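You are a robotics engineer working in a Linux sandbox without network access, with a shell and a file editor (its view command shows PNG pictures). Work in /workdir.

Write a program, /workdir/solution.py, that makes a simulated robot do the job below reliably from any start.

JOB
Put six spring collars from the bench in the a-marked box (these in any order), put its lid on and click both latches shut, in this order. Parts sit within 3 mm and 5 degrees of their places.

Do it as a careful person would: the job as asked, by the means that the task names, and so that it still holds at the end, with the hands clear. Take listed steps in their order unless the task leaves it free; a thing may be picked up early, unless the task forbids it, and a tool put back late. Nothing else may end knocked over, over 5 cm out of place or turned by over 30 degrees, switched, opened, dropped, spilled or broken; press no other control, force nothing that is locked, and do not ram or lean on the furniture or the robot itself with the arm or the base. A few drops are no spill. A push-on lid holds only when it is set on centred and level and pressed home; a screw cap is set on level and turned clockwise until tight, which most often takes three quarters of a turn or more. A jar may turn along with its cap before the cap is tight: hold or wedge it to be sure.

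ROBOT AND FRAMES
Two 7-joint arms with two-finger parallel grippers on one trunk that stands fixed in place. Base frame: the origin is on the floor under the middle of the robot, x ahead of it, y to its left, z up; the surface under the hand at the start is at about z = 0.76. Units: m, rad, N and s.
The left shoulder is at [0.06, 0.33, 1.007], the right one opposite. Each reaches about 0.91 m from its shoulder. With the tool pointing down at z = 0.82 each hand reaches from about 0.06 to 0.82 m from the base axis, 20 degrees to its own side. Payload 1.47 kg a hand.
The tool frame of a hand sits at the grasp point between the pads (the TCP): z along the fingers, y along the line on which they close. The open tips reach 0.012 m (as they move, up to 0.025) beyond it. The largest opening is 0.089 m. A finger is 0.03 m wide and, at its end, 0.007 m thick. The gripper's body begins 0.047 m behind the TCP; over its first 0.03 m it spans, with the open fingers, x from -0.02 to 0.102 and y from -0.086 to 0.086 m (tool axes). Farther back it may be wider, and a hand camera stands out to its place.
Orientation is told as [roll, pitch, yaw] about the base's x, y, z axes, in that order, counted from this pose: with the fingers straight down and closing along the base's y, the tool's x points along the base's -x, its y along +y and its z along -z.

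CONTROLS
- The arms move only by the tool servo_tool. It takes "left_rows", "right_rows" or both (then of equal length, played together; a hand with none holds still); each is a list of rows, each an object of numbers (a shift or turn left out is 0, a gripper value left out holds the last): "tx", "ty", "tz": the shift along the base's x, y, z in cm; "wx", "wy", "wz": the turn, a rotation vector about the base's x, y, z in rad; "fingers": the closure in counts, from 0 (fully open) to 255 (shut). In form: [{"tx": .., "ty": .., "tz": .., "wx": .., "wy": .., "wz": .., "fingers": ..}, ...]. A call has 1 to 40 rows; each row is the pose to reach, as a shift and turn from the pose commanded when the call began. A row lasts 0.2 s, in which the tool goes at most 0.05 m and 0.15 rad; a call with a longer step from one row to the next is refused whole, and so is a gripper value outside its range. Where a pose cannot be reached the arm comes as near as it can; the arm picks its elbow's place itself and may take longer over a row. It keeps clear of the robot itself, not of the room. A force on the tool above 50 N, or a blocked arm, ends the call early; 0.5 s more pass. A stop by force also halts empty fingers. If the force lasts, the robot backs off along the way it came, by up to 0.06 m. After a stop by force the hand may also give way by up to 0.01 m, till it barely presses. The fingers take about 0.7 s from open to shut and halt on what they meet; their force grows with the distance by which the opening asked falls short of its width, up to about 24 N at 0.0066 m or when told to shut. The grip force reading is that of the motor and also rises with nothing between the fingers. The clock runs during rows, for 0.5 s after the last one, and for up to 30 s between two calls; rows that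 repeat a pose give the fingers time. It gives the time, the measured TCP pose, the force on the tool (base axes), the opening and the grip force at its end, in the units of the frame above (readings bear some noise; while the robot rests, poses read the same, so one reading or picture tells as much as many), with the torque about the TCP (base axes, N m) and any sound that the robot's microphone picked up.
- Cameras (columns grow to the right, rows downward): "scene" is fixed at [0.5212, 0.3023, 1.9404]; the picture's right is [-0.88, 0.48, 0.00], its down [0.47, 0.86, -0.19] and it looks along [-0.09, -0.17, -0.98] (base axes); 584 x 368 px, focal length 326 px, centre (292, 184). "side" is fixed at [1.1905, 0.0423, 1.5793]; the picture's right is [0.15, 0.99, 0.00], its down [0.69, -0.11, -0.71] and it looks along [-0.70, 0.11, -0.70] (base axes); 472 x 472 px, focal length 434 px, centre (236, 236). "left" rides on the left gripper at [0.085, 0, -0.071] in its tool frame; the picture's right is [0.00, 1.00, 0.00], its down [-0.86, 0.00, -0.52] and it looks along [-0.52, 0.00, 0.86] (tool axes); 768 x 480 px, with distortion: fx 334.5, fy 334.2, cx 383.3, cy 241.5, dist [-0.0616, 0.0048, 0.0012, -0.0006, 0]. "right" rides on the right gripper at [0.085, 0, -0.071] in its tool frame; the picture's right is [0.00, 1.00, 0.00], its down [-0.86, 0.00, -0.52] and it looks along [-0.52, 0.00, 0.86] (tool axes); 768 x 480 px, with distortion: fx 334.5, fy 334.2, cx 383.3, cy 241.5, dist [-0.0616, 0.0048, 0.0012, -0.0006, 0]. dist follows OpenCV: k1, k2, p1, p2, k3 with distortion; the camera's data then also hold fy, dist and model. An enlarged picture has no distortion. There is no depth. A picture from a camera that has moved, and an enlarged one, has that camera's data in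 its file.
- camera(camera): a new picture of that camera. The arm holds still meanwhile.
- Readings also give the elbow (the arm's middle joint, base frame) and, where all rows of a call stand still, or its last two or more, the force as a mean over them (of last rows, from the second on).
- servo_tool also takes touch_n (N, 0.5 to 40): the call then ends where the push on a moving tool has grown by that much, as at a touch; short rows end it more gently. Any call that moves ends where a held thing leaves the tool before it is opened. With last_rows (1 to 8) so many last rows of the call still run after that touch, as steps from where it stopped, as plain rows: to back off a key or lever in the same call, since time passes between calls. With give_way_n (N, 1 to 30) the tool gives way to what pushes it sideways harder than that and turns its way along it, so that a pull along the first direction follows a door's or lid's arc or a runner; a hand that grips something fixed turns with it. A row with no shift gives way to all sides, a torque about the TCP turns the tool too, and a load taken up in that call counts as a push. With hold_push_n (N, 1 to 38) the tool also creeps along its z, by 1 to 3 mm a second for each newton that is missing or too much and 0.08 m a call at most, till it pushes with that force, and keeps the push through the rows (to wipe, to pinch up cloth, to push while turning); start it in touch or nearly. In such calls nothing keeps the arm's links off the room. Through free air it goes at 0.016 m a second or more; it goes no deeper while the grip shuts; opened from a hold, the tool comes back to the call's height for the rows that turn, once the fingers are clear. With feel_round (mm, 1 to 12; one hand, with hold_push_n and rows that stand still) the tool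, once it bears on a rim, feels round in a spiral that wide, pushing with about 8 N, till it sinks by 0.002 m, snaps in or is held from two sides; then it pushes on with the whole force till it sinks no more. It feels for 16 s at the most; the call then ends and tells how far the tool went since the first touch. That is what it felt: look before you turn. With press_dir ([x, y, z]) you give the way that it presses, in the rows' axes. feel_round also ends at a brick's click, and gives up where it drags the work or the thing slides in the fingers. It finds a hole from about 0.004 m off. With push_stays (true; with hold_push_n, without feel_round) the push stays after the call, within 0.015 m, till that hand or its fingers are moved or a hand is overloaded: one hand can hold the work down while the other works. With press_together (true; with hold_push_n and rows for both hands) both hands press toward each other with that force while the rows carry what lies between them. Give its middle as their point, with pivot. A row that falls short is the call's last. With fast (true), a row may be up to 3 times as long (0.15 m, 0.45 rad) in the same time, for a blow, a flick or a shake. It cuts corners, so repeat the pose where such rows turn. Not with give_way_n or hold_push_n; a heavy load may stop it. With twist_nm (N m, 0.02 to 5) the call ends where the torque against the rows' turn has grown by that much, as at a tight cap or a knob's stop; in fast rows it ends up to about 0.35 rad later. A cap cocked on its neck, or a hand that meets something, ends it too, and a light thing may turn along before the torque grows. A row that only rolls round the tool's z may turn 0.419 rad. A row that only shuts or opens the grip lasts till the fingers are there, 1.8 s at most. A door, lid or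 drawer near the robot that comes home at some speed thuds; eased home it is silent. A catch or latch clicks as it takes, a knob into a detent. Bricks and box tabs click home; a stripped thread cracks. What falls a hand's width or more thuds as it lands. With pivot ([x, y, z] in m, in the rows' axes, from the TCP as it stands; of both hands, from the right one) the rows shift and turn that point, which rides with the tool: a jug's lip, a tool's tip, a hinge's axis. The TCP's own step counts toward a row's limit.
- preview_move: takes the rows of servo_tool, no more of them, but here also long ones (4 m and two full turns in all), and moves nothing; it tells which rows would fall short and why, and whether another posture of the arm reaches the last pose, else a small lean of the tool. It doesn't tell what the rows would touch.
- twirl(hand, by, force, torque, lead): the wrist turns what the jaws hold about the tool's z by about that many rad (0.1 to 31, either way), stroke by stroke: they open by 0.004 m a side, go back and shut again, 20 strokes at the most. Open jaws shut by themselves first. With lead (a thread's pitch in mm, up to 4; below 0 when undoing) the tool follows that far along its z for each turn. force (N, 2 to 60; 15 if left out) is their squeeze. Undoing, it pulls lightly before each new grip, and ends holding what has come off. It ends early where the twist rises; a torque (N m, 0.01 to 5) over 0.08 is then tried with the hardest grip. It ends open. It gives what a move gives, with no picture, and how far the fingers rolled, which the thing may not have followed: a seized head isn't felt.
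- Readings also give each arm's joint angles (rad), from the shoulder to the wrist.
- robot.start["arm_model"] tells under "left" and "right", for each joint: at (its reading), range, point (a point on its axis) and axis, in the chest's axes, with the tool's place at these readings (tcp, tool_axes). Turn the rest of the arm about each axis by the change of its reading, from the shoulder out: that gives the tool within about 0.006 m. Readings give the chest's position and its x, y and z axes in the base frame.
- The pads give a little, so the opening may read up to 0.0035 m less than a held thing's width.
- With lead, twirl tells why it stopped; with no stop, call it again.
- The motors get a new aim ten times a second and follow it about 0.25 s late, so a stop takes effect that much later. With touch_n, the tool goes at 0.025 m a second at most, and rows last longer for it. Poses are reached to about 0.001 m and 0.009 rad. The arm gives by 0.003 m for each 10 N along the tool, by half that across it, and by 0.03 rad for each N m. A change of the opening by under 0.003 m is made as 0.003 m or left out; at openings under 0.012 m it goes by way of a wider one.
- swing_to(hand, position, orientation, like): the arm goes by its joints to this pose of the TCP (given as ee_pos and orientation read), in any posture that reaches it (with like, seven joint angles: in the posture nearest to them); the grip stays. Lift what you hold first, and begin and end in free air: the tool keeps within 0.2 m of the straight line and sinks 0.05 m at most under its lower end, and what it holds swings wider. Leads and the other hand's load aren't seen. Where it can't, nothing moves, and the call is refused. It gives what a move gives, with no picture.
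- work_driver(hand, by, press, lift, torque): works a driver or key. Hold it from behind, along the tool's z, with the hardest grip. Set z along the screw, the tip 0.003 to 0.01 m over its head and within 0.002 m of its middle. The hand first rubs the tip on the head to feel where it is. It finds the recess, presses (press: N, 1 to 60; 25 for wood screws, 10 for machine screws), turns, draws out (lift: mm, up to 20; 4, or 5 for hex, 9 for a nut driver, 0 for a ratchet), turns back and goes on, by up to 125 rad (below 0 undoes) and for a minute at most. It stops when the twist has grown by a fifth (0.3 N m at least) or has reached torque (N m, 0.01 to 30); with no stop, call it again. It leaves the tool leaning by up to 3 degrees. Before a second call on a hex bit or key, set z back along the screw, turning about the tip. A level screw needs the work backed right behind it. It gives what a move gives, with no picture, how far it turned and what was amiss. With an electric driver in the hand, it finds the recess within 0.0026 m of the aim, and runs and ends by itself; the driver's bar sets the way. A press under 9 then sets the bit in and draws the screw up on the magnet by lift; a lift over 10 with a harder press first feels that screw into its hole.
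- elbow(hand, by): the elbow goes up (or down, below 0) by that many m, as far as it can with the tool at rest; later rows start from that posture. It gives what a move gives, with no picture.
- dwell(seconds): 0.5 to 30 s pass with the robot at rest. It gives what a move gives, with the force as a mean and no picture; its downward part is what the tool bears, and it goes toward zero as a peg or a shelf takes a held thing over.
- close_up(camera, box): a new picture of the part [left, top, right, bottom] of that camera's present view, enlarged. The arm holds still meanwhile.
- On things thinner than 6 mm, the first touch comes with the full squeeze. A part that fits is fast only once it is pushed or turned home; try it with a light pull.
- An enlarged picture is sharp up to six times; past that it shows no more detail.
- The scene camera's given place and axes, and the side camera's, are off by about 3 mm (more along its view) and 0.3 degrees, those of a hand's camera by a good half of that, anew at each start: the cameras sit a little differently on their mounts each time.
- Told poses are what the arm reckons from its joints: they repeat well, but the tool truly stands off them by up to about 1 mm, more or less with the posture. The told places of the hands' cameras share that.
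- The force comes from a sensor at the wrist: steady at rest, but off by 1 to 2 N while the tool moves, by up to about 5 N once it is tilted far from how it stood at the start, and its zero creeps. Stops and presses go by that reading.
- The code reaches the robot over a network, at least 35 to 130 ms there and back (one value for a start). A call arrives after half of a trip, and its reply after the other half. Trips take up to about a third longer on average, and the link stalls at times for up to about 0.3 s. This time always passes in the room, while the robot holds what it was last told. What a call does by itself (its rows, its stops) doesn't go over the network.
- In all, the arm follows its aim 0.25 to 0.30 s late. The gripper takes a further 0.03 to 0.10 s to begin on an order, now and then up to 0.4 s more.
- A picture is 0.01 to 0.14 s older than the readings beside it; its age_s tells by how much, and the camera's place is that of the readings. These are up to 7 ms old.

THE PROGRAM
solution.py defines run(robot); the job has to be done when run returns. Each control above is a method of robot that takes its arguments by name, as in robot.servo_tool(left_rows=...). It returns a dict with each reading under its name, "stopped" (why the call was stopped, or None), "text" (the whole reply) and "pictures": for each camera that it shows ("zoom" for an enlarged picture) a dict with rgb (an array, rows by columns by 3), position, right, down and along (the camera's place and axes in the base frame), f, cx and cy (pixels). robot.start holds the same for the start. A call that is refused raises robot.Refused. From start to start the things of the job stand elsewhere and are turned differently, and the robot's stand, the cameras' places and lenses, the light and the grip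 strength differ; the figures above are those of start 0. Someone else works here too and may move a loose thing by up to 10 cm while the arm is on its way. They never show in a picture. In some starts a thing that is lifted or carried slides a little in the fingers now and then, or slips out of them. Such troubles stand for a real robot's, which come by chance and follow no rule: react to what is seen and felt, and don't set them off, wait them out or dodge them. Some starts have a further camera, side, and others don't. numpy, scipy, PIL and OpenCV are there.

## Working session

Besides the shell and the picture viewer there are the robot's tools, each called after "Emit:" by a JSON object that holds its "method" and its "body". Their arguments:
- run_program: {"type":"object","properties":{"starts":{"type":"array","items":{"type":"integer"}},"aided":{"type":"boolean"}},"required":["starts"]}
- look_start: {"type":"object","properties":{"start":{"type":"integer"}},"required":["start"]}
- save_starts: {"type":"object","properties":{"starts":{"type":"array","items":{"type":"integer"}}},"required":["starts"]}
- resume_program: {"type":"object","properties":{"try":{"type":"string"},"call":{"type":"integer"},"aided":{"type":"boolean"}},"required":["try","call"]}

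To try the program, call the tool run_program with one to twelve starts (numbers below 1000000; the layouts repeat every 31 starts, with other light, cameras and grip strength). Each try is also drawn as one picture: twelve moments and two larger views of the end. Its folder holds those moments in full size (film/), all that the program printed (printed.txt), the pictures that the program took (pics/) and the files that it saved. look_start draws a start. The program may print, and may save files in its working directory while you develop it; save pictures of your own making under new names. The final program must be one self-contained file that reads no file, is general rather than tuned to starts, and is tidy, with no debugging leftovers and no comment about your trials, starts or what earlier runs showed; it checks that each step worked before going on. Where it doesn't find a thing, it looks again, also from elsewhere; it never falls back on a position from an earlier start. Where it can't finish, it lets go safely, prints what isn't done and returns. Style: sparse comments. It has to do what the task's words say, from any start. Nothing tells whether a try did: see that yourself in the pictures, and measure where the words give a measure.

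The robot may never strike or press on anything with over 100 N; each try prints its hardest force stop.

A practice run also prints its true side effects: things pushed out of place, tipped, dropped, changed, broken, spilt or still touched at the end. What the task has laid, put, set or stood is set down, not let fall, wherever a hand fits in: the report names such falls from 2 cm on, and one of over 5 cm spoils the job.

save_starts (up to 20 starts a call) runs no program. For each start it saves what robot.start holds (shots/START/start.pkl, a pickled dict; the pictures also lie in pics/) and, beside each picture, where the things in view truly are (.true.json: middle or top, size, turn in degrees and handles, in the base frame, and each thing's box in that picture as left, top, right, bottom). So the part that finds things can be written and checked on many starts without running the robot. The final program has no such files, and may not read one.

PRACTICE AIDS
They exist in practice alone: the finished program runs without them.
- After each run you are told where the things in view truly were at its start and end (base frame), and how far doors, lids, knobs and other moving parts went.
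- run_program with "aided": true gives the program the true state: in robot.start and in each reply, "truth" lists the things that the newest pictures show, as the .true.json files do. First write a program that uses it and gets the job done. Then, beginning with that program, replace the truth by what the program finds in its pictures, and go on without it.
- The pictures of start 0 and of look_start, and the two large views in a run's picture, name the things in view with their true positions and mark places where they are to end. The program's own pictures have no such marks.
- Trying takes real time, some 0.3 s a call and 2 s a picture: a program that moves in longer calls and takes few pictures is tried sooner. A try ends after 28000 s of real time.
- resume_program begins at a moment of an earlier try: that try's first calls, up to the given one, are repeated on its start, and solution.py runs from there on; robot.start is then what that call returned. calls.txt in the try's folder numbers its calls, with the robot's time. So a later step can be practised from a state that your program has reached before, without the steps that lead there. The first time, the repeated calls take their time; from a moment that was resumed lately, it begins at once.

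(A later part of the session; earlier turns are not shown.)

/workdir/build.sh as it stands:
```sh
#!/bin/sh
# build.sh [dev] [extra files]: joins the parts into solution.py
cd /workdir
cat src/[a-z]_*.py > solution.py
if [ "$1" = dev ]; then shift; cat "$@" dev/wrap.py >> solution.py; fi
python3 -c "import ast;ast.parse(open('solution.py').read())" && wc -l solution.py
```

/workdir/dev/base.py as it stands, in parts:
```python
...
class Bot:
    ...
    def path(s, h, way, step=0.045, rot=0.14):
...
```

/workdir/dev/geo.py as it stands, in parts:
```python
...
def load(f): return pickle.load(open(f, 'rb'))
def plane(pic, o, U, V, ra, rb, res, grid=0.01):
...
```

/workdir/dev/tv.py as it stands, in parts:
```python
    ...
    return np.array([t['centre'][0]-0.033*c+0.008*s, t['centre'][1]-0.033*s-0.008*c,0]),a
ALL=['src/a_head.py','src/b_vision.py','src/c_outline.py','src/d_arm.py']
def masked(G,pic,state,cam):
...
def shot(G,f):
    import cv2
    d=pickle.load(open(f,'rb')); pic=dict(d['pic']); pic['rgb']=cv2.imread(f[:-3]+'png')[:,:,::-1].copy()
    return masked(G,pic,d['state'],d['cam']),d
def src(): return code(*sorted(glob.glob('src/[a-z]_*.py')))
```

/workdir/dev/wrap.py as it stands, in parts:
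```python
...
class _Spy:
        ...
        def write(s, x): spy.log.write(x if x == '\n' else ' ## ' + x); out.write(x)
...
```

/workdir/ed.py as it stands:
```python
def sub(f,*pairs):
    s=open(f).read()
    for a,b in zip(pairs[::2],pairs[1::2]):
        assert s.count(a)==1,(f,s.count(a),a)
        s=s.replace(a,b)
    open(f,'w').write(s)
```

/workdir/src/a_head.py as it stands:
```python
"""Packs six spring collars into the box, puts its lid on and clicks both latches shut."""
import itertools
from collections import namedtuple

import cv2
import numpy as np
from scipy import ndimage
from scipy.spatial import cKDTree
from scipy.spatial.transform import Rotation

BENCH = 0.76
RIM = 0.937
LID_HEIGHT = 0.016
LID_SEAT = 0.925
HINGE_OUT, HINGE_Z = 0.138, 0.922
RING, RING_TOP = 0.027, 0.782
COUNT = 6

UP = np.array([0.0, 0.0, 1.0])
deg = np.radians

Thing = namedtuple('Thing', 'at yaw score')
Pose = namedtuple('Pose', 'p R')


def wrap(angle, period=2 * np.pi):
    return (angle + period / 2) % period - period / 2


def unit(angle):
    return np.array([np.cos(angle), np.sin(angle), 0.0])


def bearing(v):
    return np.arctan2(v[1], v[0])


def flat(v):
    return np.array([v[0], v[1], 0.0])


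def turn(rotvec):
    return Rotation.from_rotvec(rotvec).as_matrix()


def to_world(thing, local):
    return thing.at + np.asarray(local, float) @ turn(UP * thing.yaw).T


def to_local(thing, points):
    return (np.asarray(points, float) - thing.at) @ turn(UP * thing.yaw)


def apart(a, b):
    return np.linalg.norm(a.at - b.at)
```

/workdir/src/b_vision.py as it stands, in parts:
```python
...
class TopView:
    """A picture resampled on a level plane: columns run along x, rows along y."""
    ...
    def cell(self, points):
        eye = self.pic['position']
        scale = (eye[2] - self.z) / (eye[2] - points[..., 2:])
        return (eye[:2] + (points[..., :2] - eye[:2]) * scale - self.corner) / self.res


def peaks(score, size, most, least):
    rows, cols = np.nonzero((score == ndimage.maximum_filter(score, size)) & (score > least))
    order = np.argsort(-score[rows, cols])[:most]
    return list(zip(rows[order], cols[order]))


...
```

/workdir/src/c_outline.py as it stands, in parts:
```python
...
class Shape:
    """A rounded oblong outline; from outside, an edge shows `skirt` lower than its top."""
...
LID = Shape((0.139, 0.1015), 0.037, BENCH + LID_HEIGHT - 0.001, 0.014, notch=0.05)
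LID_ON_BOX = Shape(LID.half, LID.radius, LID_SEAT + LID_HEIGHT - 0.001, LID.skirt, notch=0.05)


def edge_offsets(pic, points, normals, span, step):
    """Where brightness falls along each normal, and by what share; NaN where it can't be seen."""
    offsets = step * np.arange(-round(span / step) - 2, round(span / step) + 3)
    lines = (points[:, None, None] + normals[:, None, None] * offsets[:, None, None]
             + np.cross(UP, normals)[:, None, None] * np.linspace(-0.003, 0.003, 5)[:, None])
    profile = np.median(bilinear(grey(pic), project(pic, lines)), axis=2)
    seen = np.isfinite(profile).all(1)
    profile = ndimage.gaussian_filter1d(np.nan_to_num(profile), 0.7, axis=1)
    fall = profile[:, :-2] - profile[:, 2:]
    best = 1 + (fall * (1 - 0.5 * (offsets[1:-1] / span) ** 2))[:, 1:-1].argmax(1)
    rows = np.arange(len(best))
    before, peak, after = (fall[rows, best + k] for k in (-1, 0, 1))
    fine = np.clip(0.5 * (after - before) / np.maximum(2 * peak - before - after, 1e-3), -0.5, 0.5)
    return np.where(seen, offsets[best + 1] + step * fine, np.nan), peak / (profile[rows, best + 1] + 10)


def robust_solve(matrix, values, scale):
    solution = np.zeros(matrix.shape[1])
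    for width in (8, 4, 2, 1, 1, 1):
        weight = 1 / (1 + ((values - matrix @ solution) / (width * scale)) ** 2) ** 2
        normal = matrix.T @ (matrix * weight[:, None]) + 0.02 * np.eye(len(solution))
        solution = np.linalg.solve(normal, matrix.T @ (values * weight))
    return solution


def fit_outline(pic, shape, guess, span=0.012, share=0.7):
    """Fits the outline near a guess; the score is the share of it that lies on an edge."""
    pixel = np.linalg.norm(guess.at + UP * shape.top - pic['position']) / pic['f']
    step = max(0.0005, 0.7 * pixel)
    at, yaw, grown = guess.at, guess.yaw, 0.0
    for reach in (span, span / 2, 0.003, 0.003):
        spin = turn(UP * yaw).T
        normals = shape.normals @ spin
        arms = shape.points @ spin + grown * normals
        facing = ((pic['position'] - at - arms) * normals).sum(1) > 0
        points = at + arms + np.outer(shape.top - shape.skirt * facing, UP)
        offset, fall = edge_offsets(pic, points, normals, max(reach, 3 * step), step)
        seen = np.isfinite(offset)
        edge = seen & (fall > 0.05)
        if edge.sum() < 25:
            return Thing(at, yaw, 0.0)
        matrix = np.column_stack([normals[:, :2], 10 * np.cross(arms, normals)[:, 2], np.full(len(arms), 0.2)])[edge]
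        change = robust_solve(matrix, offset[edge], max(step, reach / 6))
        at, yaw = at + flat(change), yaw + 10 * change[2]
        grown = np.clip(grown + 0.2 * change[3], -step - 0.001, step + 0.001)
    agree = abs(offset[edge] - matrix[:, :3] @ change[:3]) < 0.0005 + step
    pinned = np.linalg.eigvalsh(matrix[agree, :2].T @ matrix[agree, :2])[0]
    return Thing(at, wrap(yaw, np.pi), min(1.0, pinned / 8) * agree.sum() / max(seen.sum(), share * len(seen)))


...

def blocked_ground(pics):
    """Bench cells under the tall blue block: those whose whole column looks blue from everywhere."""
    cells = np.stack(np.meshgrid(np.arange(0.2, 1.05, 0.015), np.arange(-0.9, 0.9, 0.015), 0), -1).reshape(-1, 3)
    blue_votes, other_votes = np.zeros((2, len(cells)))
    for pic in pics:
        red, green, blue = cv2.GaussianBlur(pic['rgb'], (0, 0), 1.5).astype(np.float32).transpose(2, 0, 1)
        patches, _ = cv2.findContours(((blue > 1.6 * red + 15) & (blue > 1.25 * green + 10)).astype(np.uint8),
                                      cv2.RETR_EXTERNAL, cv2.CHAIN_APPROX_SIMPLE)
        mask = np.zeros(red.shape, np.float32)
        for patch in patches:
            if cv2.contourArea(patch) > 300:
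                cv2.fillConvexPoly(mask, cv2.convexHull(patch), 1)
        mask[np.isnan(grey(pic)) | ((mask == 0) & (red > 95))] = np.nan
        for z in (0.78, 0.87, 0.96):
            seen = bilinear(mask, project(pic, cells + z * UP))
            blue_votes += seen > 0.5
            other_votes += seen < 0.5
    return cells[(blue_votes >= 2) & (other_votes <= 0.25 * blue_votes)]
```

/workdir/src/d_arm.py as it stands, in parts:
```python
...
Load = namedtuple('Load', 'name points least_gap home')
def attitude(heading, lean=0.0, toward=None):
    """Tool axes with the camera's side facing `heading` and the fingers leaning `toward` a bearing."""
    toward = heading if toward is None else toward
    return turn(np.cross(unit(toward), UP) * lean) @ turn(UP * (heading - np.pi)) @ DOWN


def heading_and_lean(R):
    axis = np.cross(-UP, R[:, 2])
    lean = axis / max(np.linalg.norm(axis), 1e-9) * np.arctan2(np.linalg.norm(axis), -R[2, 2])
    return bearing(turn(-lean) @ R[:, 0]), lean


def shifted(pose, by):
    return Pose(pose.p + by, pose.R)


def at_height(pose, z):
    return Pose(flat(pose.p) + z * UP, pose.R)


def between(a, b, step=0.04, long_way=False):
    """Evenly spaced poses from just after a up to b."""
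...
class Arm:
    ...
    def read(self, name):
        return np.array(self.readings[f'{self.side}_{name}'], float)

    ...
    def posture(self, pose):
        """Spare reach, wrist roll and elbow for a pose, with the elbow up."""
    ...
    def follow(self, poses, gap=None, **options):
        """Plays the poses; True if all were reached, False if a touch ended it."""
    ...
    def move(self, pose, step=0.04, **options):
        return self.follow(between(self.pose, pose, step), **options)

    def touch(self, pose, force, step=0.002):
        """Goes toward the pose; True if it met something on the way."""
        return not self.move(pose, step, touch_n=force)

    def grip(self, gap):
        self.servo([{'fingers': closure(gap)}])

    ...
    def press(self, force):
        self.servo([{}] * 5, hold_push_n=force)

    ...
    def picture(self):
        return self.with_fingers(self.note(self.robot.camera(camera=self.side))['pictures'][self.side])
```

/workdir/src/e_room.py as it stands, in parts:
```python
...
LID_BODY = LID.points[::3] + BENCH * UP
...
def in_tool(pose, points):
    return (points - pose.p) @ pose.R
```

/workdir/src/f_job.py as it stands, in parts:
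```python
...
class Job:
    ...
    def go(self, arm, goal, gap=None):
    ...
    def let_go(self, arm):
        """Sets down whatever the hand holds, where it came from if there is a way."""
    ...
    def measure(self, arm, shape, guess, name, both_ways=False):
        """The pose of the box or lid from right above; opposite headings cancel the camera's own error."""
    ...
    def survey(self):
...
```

```bash
cd /workdir && python3 - <<'E'
import sys; sys.path.insert(0,'dev')
from tv import *; import geo, cv2
G=src()
ims=[]
for f in ('runs/012_start2/v172.pkl','runs/012_start2/v175.pkl'):
    pic,d=shot(G,f)
    yaw=np.radians(-2.2); U=np.array([np.cos(yaw),np.sin(yaw),0]); V=np.array([-np.sin(yaw),np.cos(yaw),0])
    ims.append(geo.plane(pic,[0.5845,0.6095,0.775],U,V,(-0.15,0.15),(-0.115,0.115),0.0004))
cv2.imwrite('/tmp/m.png',np.hstack(ims))
E
ls runs/00[3-9]* -d; ls runs/003_start8 runs/004_start8 2>/dev/null | head -40
```

```text
runs/003_start6
runs/004_start8
runs/005_start8
runs/006_start8
runs/007_start8
runs/008_start8
runs/009_start8
runs/004_start8:
calls.txt
film
film.png
pics
printed.txt
solution.py
v001_lid.pkl
v001_lid.png
v002_down.pkl
v002_down.png
v003_lift.pkl
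v003_lift.png
v004_side.pkl
v004_side.png
```

View /tmp/m.png

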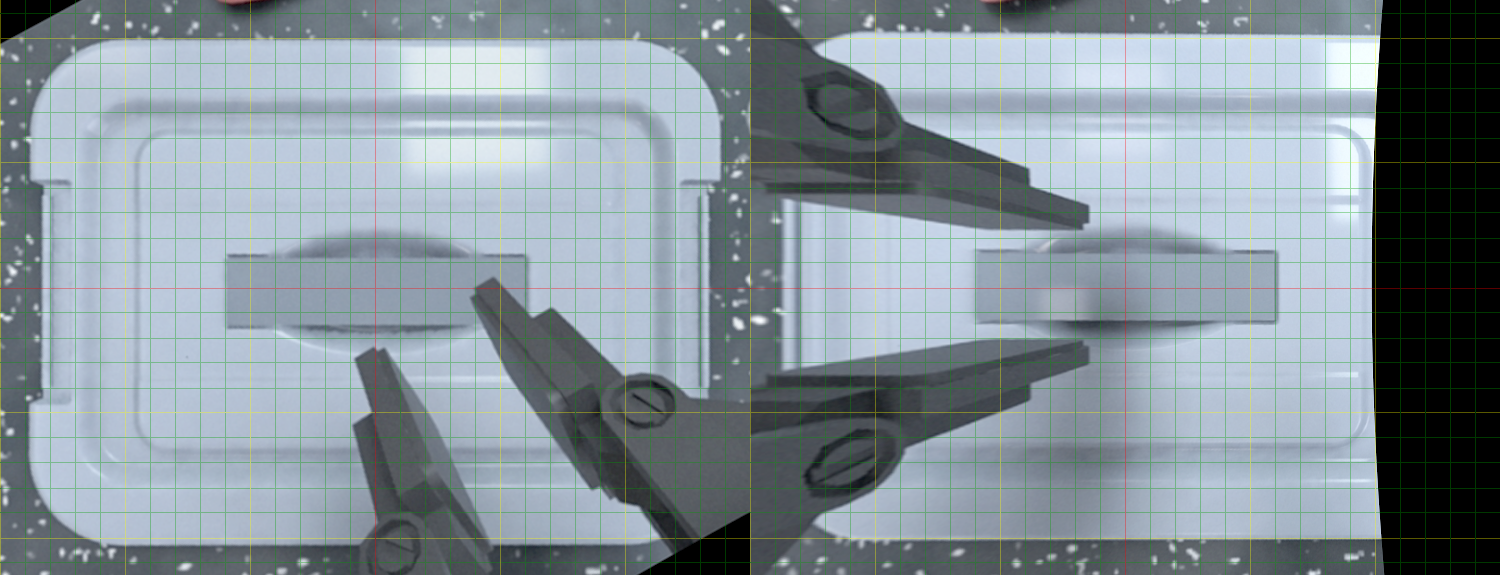

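```bash
cd /workdir && cat > dev/r_x3.py <<'E'
def rel(job, arm, name='box lid'):
    rep = job.robot.camera(camera=arm.side)
    ts = [t for t in rep['truth'] if t['name'].endswith(name)]
    if not ts: return '?'
    t = ts[0]
    q = 1000 * in_tool(arm.pose, np.array(t['centre']))
    return '%.0f,%.0f,%.0f t%d' % (*q, t['tilt'])
def shuttle(job, arm, out, dy):
    out.append('| g%.0f gap %.4f' % (arm.read('grip_force'), arm.gap)); out.append(rel(job, arm))
    low = arm.pose; high = at_height(low, 0.93)
    far = Pose(high.p + [-0.06, dy, 0], turn(UP * 0.2) @ high.R)
    poses = between(low, high) + between(high, far)
    for k in range(5):
        arm.follow(poses + poses[::-1] + [low] + poses + poses[::-1] + [low]); out.append(rel(job, arm))
    job.let_go(arm)
def pick_rim(job, arm, lid, out):
    poses = [Pose(to_world(lid, [0, side * 0.0895, 0.7945]), attitude(lid.yaw + k * np.pi)) for k in (0, 1) for side in (-1, 1)]
    pose = min(poses, key=lambda p: abs(arm.posture(p)[1]) - 10 * (p.p[1] - lid.at[1]))
    job.go(arm, shifted(pose, 0.04 * UP), 0.036)
    arm.picture()
    arm.move(shifted(pose, 0.012 * UP)); arm.move(shifted(pose, 0.011 * UP))
    arm.touch(shifted(pose, -0.012 * UP), 3, 0.001)
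    start = arm.pose; out.append('touch %.4f' % start.p[2])
    arm.press(6); out.append('press %.4f' % arm.pose.p[2])
    arm.grip(0); out.append(rel(job, arm))
    arm.load = Load('lid', in_tool(start, to_world(lid, LID_BODY)), 0.012, start)
    arm.move(shifted(start, 0.05 * UP), 0.01)
def run(robot):
    job = Job(robot); arm = job.left
    job.survey()
    out = []
    for n in range(2):
        try:
            job.lid = job.measure(arm, LID, job.lid, 'lid')
            pick_rim(job, arm, job.lid, out)
            shuttle(job, arm, out, 0.03)
            break
        except Hitch as e:
            out.append('SLIP' if isinstance(e, Slipped) else str(e)); job.let_go(arm)
    print(' '.join(map(str, out)))
E
./build.sh dev dev/r_x3.py
```

```text
1172 solution.py
```

Emit:
{"method": "run_program", "body": {"starts": [2,3], "aided": true}}

```text
start 2: the program ran to its end; ended at 54 s after 38 calls; force stops 0; side effects: none; picture: runs/018_start2/film.png
truly, at the start (base frame, m): spring collar middle [0.523, -0.066, 0.771], turned -5.0 degrees; A-marked box top [0.697, 0.3, 0.763], turned -74.0 degrees; spring collar middle [0.52, 0.041, 0.771], turned -3.0 degrees; spring collar middle [0.808, -0.006, 0.771], turned -102.0 degrees; spring collar middle [0.67, -0.05, 0.771], turned 0.0 degrees; spring collar middle [0.72, -0.199, 0.771], turned -7.0 degrees; spring collar middle [0.526, -0.19, 0.771], turned 13.0 degrees; A-marked box middle [0.697, 0.3, 0.848], turned -74.0 degrees; A-marked box lid middle [0.584, 0.609, 0.768], turned -2.0 degrees; collar grip middle [0.502, -0.079, 0.775], turned to -0.0 degrees (shut 0.0, open 40.0); collar grip middle [0.5, 0.028, 0.775], turned to -0.0 degrees (shut 0.0, open 40.0); collar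 grip middle [0.65, -0.064, 0.775], turned to -0.0 degrees (shut 0.0, open 40.0); collar grip middle [0.51, -0.208, 0.775], turned to -0.0 degrees (shut 0.0, open 40.0); grey latch tongue middle [0.74, 0.156, 0.904], turned to 0.0 degrees (shut 0.0, open 20.0); A-marked box rear latch middle [0.737, 0.166, 0.911], turned to 165.0 degrees (shut 0.0, open 165.0); collar grip middle [0.699, -0.211, 0.775], turned to -0.0 degrees (shut 0.0, open 40.0)
truly, at the end (base frame, m): spring collar middle [0.523, -0.066, 0.771], turned -5.0 degrees; A-marked box top [0.697, 0.3, 0.763], turned -74.0 degrees; spring collar middle [0.52, 0.041, 0.771], turned -3.0 degrees; spring collar middle [0.808, -0.006, 0.771], turned -102.0 degrees; spring collar middle [0.67, -0.05, 0.771], turned 0.0 degrees; spring collar middle [0.72, -0.199, 0.771], turned -7.0 degrees; spring collar middle [0.526, -0.19, 0.771], turned 13.0 degrees; A-marked box middle [0.697, 0.3, 0.848], turned -74.0 degrees; A-marked box lid middle [0.539, 0.632, 0.769], turned 9.0 degrees; A-marked box lid handle middle [0.539, 0.632, 0.772], slid to -0.0 (shut 0.0, open 0.022); grey strap end middle [0.579, 0.638, 0.772], turned to 0.0 degrees (shut 0.0, open 33.0); grey strap end middle [0.499, 0.625, 0.772], turned to 0.0 degrees (shut 0.0, open 33.0); red gym shorts middle [0.552, 0.866, 0.79], its own corners (two of the hem, then the upper outer ends) [[0.508, 0.753, 0.784], [0.481, 0.868, 0.761], [0.628, 0.902, 0.762], [0.528, 0.733, 0.761]], the middle of its top edge [0.675, 0.832, 0.776], 19% lying open; grey latch tongue middle [0.655, 0.445, 0.904], turned to 0.0 degrees (shut 0.0, open 20.0); A-marked box front latch middle [0.657, 0.435, 0.911], turned to 165.0 degrees (shut 0.0, open 165.0); kitchen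 scale middle [0.79, 1.02, 0.769], turned -87.0 degrees
truly, parts that move: collar grip turns from 0 (shut) to 40 (open) degrees: -0 at the start, -0 to -0 on the way, -0 at the end; collar grip turns from 0 (shut) to 40 (open) degrees: -0 at the start, -0 to -0 on the way, -0 at the end; collar grip turns from 0 (shut) to 40 (open) degrees: -0 at the start, -0 to -0 on the way, -0 at the end; collar grip turns from 0 (shut) to 40 (open) degrees: -0 at the start, -0 to -0 on the way, -0 at the end; grey latch tongue turns from 0 (shut) to 20 (open) degrees: 0 at the start, 0 to 0 on the way, 0 at the end; A-marked box rear latch turns from 0 (shut) to 165 (open) degrees: 165 at the start, 165 to 165 on the way, 165 at the end; collar grip turns from 0 (shut) to 40 (open) degrees: -0 at the start, -0 to -0 on the way, -0 at the end; A-marked box front latch turns from 0 (shut) to 165 (open) degrees: 165 at the start, 165 to 165 on the way, 165 at the end
touch 0.7940 press 0.7938 -1,88,28 t0 | g28 gap 0.0241 -1,87,44 t9 SLIP touch 0.7940 press 0.7937 0,87,28 t0 SLIP

start 3: the program ran to its end; ended at 93 s after 57 calls; force stops 0; side effects: none; picture: runs/018_start3/film.png
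truly, at the start (base frame, m): spring collar middle [0.423, -0.336, 0.771], turned 15.0 degrees; A-marked box top [0.508, 0.16, 0.763], turned 73.0 degrees; spring collar middle [0.555, -0.187, 0.771], turned 3.0 degrees; spring collar middle [0.388, -0.215, 0.771], turned -5.0 degrees; spring collar middle [0.7, -0.148, 0.771], turned -99.0 degrees; spring collar middle [0.403, -0.111, 0.771], turned 0.0 degrees; spring collar middle [0.651, -0.339, 0.771], turned -16.0 degrees; A-marked box middle [0.508, 0.16, 0.848], turned 73.0 degrees; A-marked box lid middle [0.536, 0.467, 0.768], turned -3.0 degrees; A-marked box front latch middle [0.466, 0.026, 0.911], turned to 165.0 degrees (shut 0.0, open 165.0); grey latch tongue middle [0.463, 0.017, 0.904], turned to 0.0 degrees (shut 0.0, open 20.0); A-marked box rear latch middle [0.549, 0.295, 0.911], turned to 165.0 degrees (shut 0.0, open 165.0); grey latch tongue middle [0.552, 0.304, 0.904], turned to 0.0 degrees (shut 0.0, open 20.0); collar grip middle [0.367, -0.227, 0.775], turned to -0.0 degrees (shut 0.0, open 40.0); collar grip middle [0.383, -0.125, 0.775], turned to -0.0 degrees (shut 0.0, open 40.0); collar grip middle [0.408, -0.355, 0.775], turned to -0.0 degrees (shut 0.0, open 40.0)
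truly, at the end (base frame, m): spring collar middle [0.423, -0.336, 0.771], turned 15.0 degrees; A-marked box top [0.508, 0.16, 0.763], turned 73.0 degrees; spring collar middle [0.555, -0.187, 0.771], turned 3.0 degrees; spring collar middle [0.388, -0.215, 0.771], turned -5.0 degrees; spring collar middle [0.7, -0.148, 0.771], turned -99.0 degrees; spring collar middle [0.403, -0.111, 0.771], turned 0.0 degrees; spring collar middle [0.651, -0.339, 0.771], turned -16.0 degrees; A-marked box middle [0.508, 0.16, 0.848], turned 73.0 degrees; A-marked box lid middle [0.521, 0.461, 0.768], turned 1.0 degrees; A-marked box lid handle middle [0.521, 0.461, 0.771], slid to -0.0 (shut 0.0, open 0.022); grey strap end middle [0.481, 0.461, 0.771], turned to 0.0 degrees (shut 0.0, open 33.0); grey strap end middle [0.562, 0.462, 0.771], turned to 0.0 degrees (shut 0.0, open 33.0); red gym shorts middle [0.452, 0.716, 0.79], its own corners (two of the hem, then the upper outer ends) [[0.408, 0.604, 0.785], [0.381, 0.718, 0.761], [0.528, 0.752, 0.762], [0.428, 0.582, 0.767]], the middle of its top edge [0.575, 0.682, 0.776], 19% lying open; grey latch tongue middle [0.552, 0.304, 0.904], turned to 0.0 degrees (shut 0.0, open 20.0); A-marked box rear latch middle [0.549, 0.295, 0.911], turned to 165.0 degrees (shut 0.0, open 165.0); collar grip middle [0.408, -0.355, 0.775], turned to -0.0 degrees (shut 0.0, open 40.0)
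truly, parts that move: A-marked box front latch turns from 0 (shut) to 165 (open) degrees: 165 at the start, 165 to 165 on the way, 165 at the end; grey latch tongue turns from 0 (shut) to 20 (open) degrees: 0 at the start, 0 to 0 on the way, 0 at the end; A-marked box rear latch turns from 0 (shut) to 165 (open) degrees: 165 at the start, 165 to 165 on the way, 165 at the end; grey latch tongue turns from 0 (shut) to 20 (open) degrees: 0 at the start, 0 to 0 on the way, 0 at the end; collar grip turns from 0 (shut) to 40 (open) degrees: -0 at the start, -0 to -0 on the way, -0 at the end; collar grip turns from 0 (shut) to 40 (open) degrees: -0 at the start, -0 to -0 on the way, -0 at the end; collar grip turns from 0 (shut) to 40 (open) degrees: -0 at the start, -0 to -0 on the way, -0 at the end; collar grip turns from 0 (shut) to 40 (open) degrees: -0 at the start, -0 to -0 on the way, -0 at the end
touch 0.7943 press 0.7939 0,87,28 t0 | g25 gap 0.0243 1,87,46 t11 -0,86,46 t11 0,87,47 t12 0,87,46 t12 SLIP touch 0.7943 press 0.7939 1,88,28 t0 | g25 gap 0.0243 1,86,46 t11 0,87,46 t11 0,87,46 t11 1,87,45 t11 1,87,46 t11 -0,87,46 t11
```

```bash
cd /workdir && cp -r src /tmp/src_before_tilt && python3 - <<'E'
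from ed import sub
sub('src/a_head.py', "Thing = namedtuple('Thing', 'at yaw score')", "Thing = namedtuple('Thing', 'at yaw score tilt', defaults=[np.zeros(3)])",
"""def to_world(thing, local):
    return thing.at + np.asarray(local, float) @ turn(UP * thing.yaw).T


def to_local(thing, points):
    return (np.asarray(points, float) - thing.at) @ turn(UP * thing.yaw)
""", """def axes(thing):
    return turn(thing.tilt) @ turn(UP * thing.yaw)


def to_world(thing, local):
    return thing.at + np.asarray(local, float) @ axes(thing).T


def to_local(thing, points):
    return (np.asarray(points, float) - thing.at) @ axes(thing)
""")
s=open('src/c_outline.py').read()
a=s.index('def edge_offsets'); b=s.index('def robust_solve'); c=s.index('def fit_outline'); d=s.index('def blocked_ground')
edge=s[a:b].replace('def edge_offsets(pic, points, normals, span, step):','def edge_offsets(pic, points, normals, up, span, step):').replace('np.cross(UP, normals)','np.cross(up, normals)')
new='''def fit_outline(pic, shape, guess, span=0.012, share=0.7, free=False):
    """Fits the outline near a guess, if `free` also in height and tilt; scores the share that lies on an edge."""
    step = max(0.0005, 0.7 * np.linalg.norm(guess.at + UP * shape.top - pic['position']) / pic['f'])
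    unknowns = np.array([1, 1, 1, 10, 10, 10, 0.05] if free else [1, 1, 0, 0, 0, 10, 0.2])
    fit, grown = guess._replace(score=0.0), 0.0
    for reach in (span,) * (1 + 2 * free) + (span / 2, 0.003, 0.003):
        centre, R = fit.at + UP * shape.top, axes(fit)
        normals, up = shape.normals @ R.T, R[:, 2]
        arms = shape.points @ R.T + grown * normals
        facing = ((pic['position'] - centre - arms) * normals).sum(1) > 0
        points = centre + arms - np.outer(shape.skirt * facing, up)
        offset, fall = edge_offsets(pic, points, normals, up, max(reach, 3 * step), step)
        seen = np.isfinite(offset)
        edge = seen & (fall > 0.05)
        if edge.sum() < 25:
            return fit
        rays = points - pic['position']
        apparent = normals - np.outer((rays * normals).sum(1) / (rays @ up), up)
        matrix = np.column_stack([apparent, np.cross(arms, apparent), np.ones(len(arms))])[edge]
        change = unknowns * robust_solve(matrix * unknowns, offset[edge], max(step, reach / 6))
        fit = Thing(fit.at + change[:3], *yaw_and_tilt(turn(change[3:6]) @ R))
        grown = np.clip(grown + change[6], -step - 0.001, step + 0.001)
    agree = abs(offset[edge] - matrix[:, :6] @ change[:6]) < 0.0005 + step
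    pinned = np.linalg.eigvalsh(matrix[agree, :2].T @ matrix[agree, :2])[0]
    return fit._replace(score=min(1.0, pinned / 8) * agree.sum() / max(seen.sum(), share * len(seen)))


def find_outline(pic, shape, near, half, free=False):
    """The best match for the outline within a region, at about the height and tilt of `near`."""
    res, n = 0.004, 50
    view = TopView(pic, near.at, np.asarray(half) + 0.16, shape.top + near.at[2], res)
    if view.seen.mean() < 0.03:
        return near._replace(score=0.0)
    level = np.log(cv2.medianBlur(np.nan_to_num(view.image).astype(np.float32), 3) + 20)
    slopes = [np.nan_to_num(np.where(ndimage.binary_erosion(view.seen, iterations=2), g, 0))
              for g in np.gradient(level)[::-1]]
    gain = 1 / (np.hypot(*slopes) + 0.08)
    slopes = [cv2.GaussianBlur((g * gain).astype(np.float32), (0, 0), 1.2 + free) for g in slopes]
    centre, yaws, scores = near.at + shape.top * UP, deg(np.arange(0, 180, 4)), []
    for yaw in yaws:
        R = axes(near._replace(yaw=yaw))
        cells = view.cell(centre + shape.points @ R.T) - view.cell(centre)
        cols, rows = np.clip(np.round(cells), -n, n).astype(int).T + n
        scores.append(0)
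        for slope, part in zip(slopes, (shape.normals @ R.T).T):
            kernel = np.zeros((2 * n + 1, 2 * n + 1), np.float32)
            np.add.at(kernel, (rows, cols), -part / len(part))
            scores[-1] += cv2.filter2D(slope, -1, kernel, borderType=cv2.BORDER_CONSTANT)
    scores = np.array(scores)
    guesses = [near._replace(at=view.points[row, col] - shape.top * UP, yaw=yaws[scores[:, row, col].argmax()])
               for row, col in peaks(scores.max(0), 5, 6, 0.04)]
    return best([near._replace(score=0.0)] + [fit_outline(pic, shape, guess, 0.012 * (1 + free), free=free) for guess in guesses])


'''
s=s[:a]+edge+s[b:c]+new+s[d:]
s=s.replace("LID_ON_BOX = Shape(LID.half, LID.radius, LID_SEAT + LID_HEIGHT - 0.001, LID.skirt, notch=0.05)\n","")
s=s.replace("    best = 1 + (fall","    top = 1 + (fall").replace("np.arange(len(best))","np.arange(len(top))").replace("fall[rows, best + k]","fall[rows, top + k]").replace("offsets[best + 1]","offsets[top + 1]").replace("profile[rows, best + 1]","profile[rows, top + 1]")
s=s.replace("fit = Thing(fit.at + change[:3], *yaw_and_tilt(turn(change[3:6]) @ R))","yaw, tilt = yaw_and_tilt(turn(change[3:6]) @ R)\n        fit = Thing(fit.at + change[:3], yaw, 0.0, tilt)")
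open('src/c_outline.py','w').write(s)
sub('src/a_head.py', """def apart(a, b):
    return np.linalg.norm(a.at - b.at)
""", """def yaw_and_tilt(R):
    axis = np.cross(UP, R[:, 2])
    tilt = axis / max(np.linalg.norm(axis), 1e-9) * np.arctan2(np.linalg.norm(axis), R[2, 2])
    return bearing(turn(-tilt) @ R[:, 0]), tilt


def apart(a, b):
    return np.linalg.norm(a.at - b.at)


def best(things):
    return max(things, key=lambda thing: thing.score)
""")
sub('src/d_arm.py', """def heading_and_lean(R):
    axis = np.cross(-UP, R[:, 2])
    lean = axis / max(np.linalg.norm(axis), 1e-9) * np.arctan2(np.linalg.norm(axis), -R[2, 2])
    return bearing(turn(-lean) @ R[:, 0]), lean
""", """def heading_and_lean(R):
    return yaw_and_tilt(R * [1, -1, -1])
""")
E
cat > dev/t_free.py <<'E'
import sys; sys.path.insert(0,'dev')
from tv import *
np.set_printoptions(precision=1,suppress=True,floatmode='fixed')
G=src(); Thing=G['Thing']
for run in sys.argv[1:]:
  for f in sorted(glob.glob(run+'/v*.pkl')):
    d=pickle.load(open(f,'rb'))
    if 'look_down<measure' not in d['who'] or 'measure_box' in d['who']: continue
    pic,d=shot(G,f)
    t=[t for t in d['state']['truth'] if t['name'].endswith('box lid')]
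    if not t: continue
    t=t[0]; g=Thing(np.array([*t['centre'][:2],0]),np.radians(t['yaw']),1)
    out=f[5:]
    for free in (False,True):
        fit=G['fit_outline'](pic,G['LID'],g._replace(at=g.at+[0.004,-0.003,0]),free=free)
        out+=' | %s yaw %.1f tilt %s s %.2f'%(1000*(fit.at-g.at),np.degrees(G['wrap'](fit.yaw-g.yaw,np.pi)),np.degrees(fit.tilt[:2]),fit.score)
    print(out,t['tilt'])
E
python3 dev/t_free.py runs/013_start2 runs/012_start13 runs/012_start5 runs/012_start1 runs/017_* | cut -c1-200
```

```text
013_start2/v014.pkl | [-0.0  2.5  0.0] yaw -0.2 tilt [0.0 0.0] s 0.95 | [ 0.2  2.1 -2.3] yaw -0.2 tilt [0.3 0.0] s 1.00 0
013_start2/v018.pkl | [ 0.5 -1.2  0.0] yaw -0.2 tilt [0.0 0.0] s 1.00 | [ 0.4 -1.0 -1.9] yaw -0.2 tilt [-0.3  0.2] s 1.00 0
012_start13/v170.pkl | [0.0 1.3 0.0] yaw 0.3 tilt [0.0 0.0] s 0.99 | [ 0.2  0.7 -3.4] yaw 0.3 tilt [0.1 0.1] s 1.00 0
012_start13/v174.pkl | [-3.4  0.7  0.0] yaw 0.4 tilt [0.0 0.0] s 0.90 | [-3.2  1.0 -3.5] yaw 0.4 tilt [0.1 0.1] s 1.00 0
012_start13/v188.pkl | [-0.2  1.3  0.0] yaw 0.4 tilt [0.0 0.0] s 1.00 | [ 0.0  0.9 -3.3] yaw 0.4 tilt [0.1 0.2] s 1.00 0
012_start13/v192.pkl | [-3.6  0.5  0.0] yaw 0.4 tilt [0.0 0.0] s 0.84 | [-3.4  1.0 -3.8] yaw 0.4 tilt [0.1 0.1] s 1.00 0
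012_start13/v206.pkl | [-0.2  1.1  0.0] yaw 0.3 tilt [0.0 0.0] s 1.00 | [ 0.1  0.7 -3.1] yaw 0.4 tilt [0.1 0.2] s 1.00 0
012_start13/v211.pkl | [-3.4  0.4  0.0] yaw 0.4 tilt [0.0 0.0] s 0.90 | [-3.2  0.8 -3.4] yaw 0.3 tilt [0.1 0.1] s 1.00 0
012_start5/v184.pkl | [-0.9  1.1  0.0] yaw -0.1 tilt [0.0 0.0] s 0.99 | [-0.8  1.1 -2.2] yaw -0.2 tilt [ 0.1 -0.1] s 0.99 0
012_start5/v188.pkl | [-0.1  1.4  0.0] yaw -0.1 tilt [0.0 0.0] s 0.99 | [-0.1  1.5 -1.8] yaw -0.1 tilt [-0.1  0.0] s 0.99 0
012_start5/v203.pkl | [-0.2  1.5  0.0] yaw -0.1 tilt [0.0 0.0] s 0.99 | [-0.2  1.6 -1.8] yaw -0.1 tilt [-0.1  0.0] s 0.99 0
012_start5/v207.pkl | [-0.9  1.1  0.0] yaw -0.2 tilt [0.0 0.0] s 0.99 | [-0.8  1.0 -2.3] yaw -0.2 tilt [ 0.1 -0.0] s 0.99 0
012_start5/v221.pkl | [-0.3  1.3  0.0] yaw -0.1 tilt [0.0 0.0] s 0.99 | [-0.3  1.3 -1.8] yaw -0.1 tilt [-0.1  0.1] s 0.99 0
012_start5/v225.pkl | [-1.1  1.0  0.0] yaw -0.2 tilt [0.0 0.0] s 0.99 | [-1.0  1.0 -2.4] yaw -0.2 tilt [ 0.1 -0.1] s 0.99 0
012_start1/v123.pkl | [-1.0 -1.3  0.0] yaw 0.2 tilt [0.0 0.0] s 1.00 | [-0.8 -1.0  0.1] yaw 0.3 tilt [-0.3  0.1] s 1.00 0
012_start1/v127.pkl | [0.2 1.6 0.0] yaw 0.2 tilt [0.0 0.0] s 1.00 | [0.0 1.3 0.1] yaw 0.3 tilt [ 0.2 -0.1] s 1.00 0
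012_start1/v141.pkl | [-1.0 -1.0  0.0] yaw 0.2 tilt [0.0 0.0] s 1.00 | [-0.8 -0.7  0.1] yaw 0.3 tilt [-0.3  0.1] s 1.00 0
012_start1/v145.pkl | [0.3 1.2 0.0] yaw 0.2 tilt [0.0 0.0] s 1.00 | [0.2 1.0 0.1] yaw 0.2 tilt [ 0.2 -0.1] s 1.00 0
012_start1/v159.pkl | [-1.0 -1.2  0.0] yaw 0.2 tilt [0.0 0.0] s 1.00 | [-0.8 -0.9  0.4] yaw 0.2 tilt [-0.3  0.0] s 1.00 0
012_start1/v163.pkl | [0.4 1.7 0.0] yaw 0.2 tilt [0.0 0.0] s 1.00 | [0.2 1.4 0.4] yaw 0.2 tilt [ 0.3 -0.1] s 1.00 0
017_start2/v008.pkl | [-0.2  2.5  0.0] yaw -0.2 tilt [0.0 0.0] s 0.94 | [ 0.1  2.2 -2.3] yaw -0.2 tilt [0.3 0.0] s 1.00 0
017_start2/v028.pkl | [-2.1  0.2  0.0] yaw 0.3 tilt [0.0 0.0] s 1.00 | [-1.4  0.2 -1.5] yaw 0.3 tilt [0.2 0.4] s 1.00 0
017_start2/v031.pkl | [-0.7  1.3  0.0] yaw 0.3 tilt [0.0 0.0] s 0.99 | [-0.4  1.2 -2.1] yaw 0.3 tilt [0.3 0.1] s 1.00 0
017_start3/v008.pkl | [-0.7  0.5  0.0] yaw -0.4 tilt [0.0 0.0] s 1.00 | [-0.5  0.5  1.4] yaw -0.4 tilt [0.0 0.0] s 1.00 0
017_start3/v023.pkl | [-1.5  1.1  0.0] yaw -0.6 tilt [0.0 0.0] s 0.80 | [-1.0 -0.6  3.5] yaw -0.5 tilt [1.1 0.2] s 0.90 1
017_start3/v026.pkl | [0.5 0.9 0.0] yaw -0.5 tilt [0.0 0.0] s 0.96 | [-0.8 -0.1  3.2] yaw -0.6 tilt [1.0 0.1] s 1.00 1
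017_start33/v008.pkl | [-0.5  2.7  0.0] yaw -0.4 tilt [0.0 0.0] s 0.88 | [ 0.2  2.7 -2.8] yaw -0.4 tilt [0.3 0.0] s 1.00 0
017_start33/v033.pkl | [-2.6  0.1  0.0] yaw 0.2 tilt [0.0 0.0] s 0.97 | [-1.6 -0.2 -2.7] yaw 0.2 tilt [0.2 0.2] s 1.00 0
017_start4/v008.pkl | [2.5 0.9 0.0] yaw 0.5 tilt [0.0 0.0] s 0.97 | [ 2.1  1.0 -0.7] yaw 0.5 tilt [-0.1 -0.2] s 0.95 0
017_start4/v023.pkl | [ 0.5 -1.3  0.0] yaw -0.2 tilt [0.0 0.0] s 1.00 | [ 0.4 -1.2  0.3] yaw -0.2 tilt [-0.1 -0.0] s 1.00 0
017_start64/v008.pkl | [1.5 0.9 0.0] yaw -0.2 tilt [0.0 0.0] s 1.00 | [ 1.5  1.0 -0.0] yaw -0.2 tilt [-0.0 -0.0] s 1.00 0
017_start64/v024.pkl | [0.9 1.6 0.0] yaw 0.4 tilt [0.0 0.0] s 0.99 | [0.7 1.4 0.5] yaw 0.3 tilt [ 0.1 -0.1] s 0.99 0
017_start64/v027.pkl | [1.6 1.5 0.0] yaw 0.3 tilt [0.0 0.0] s 1.00 | [1.5 1.6 0.1] yaw 0.3 tilt [-0.1 -0.1] s 1.00 0
```

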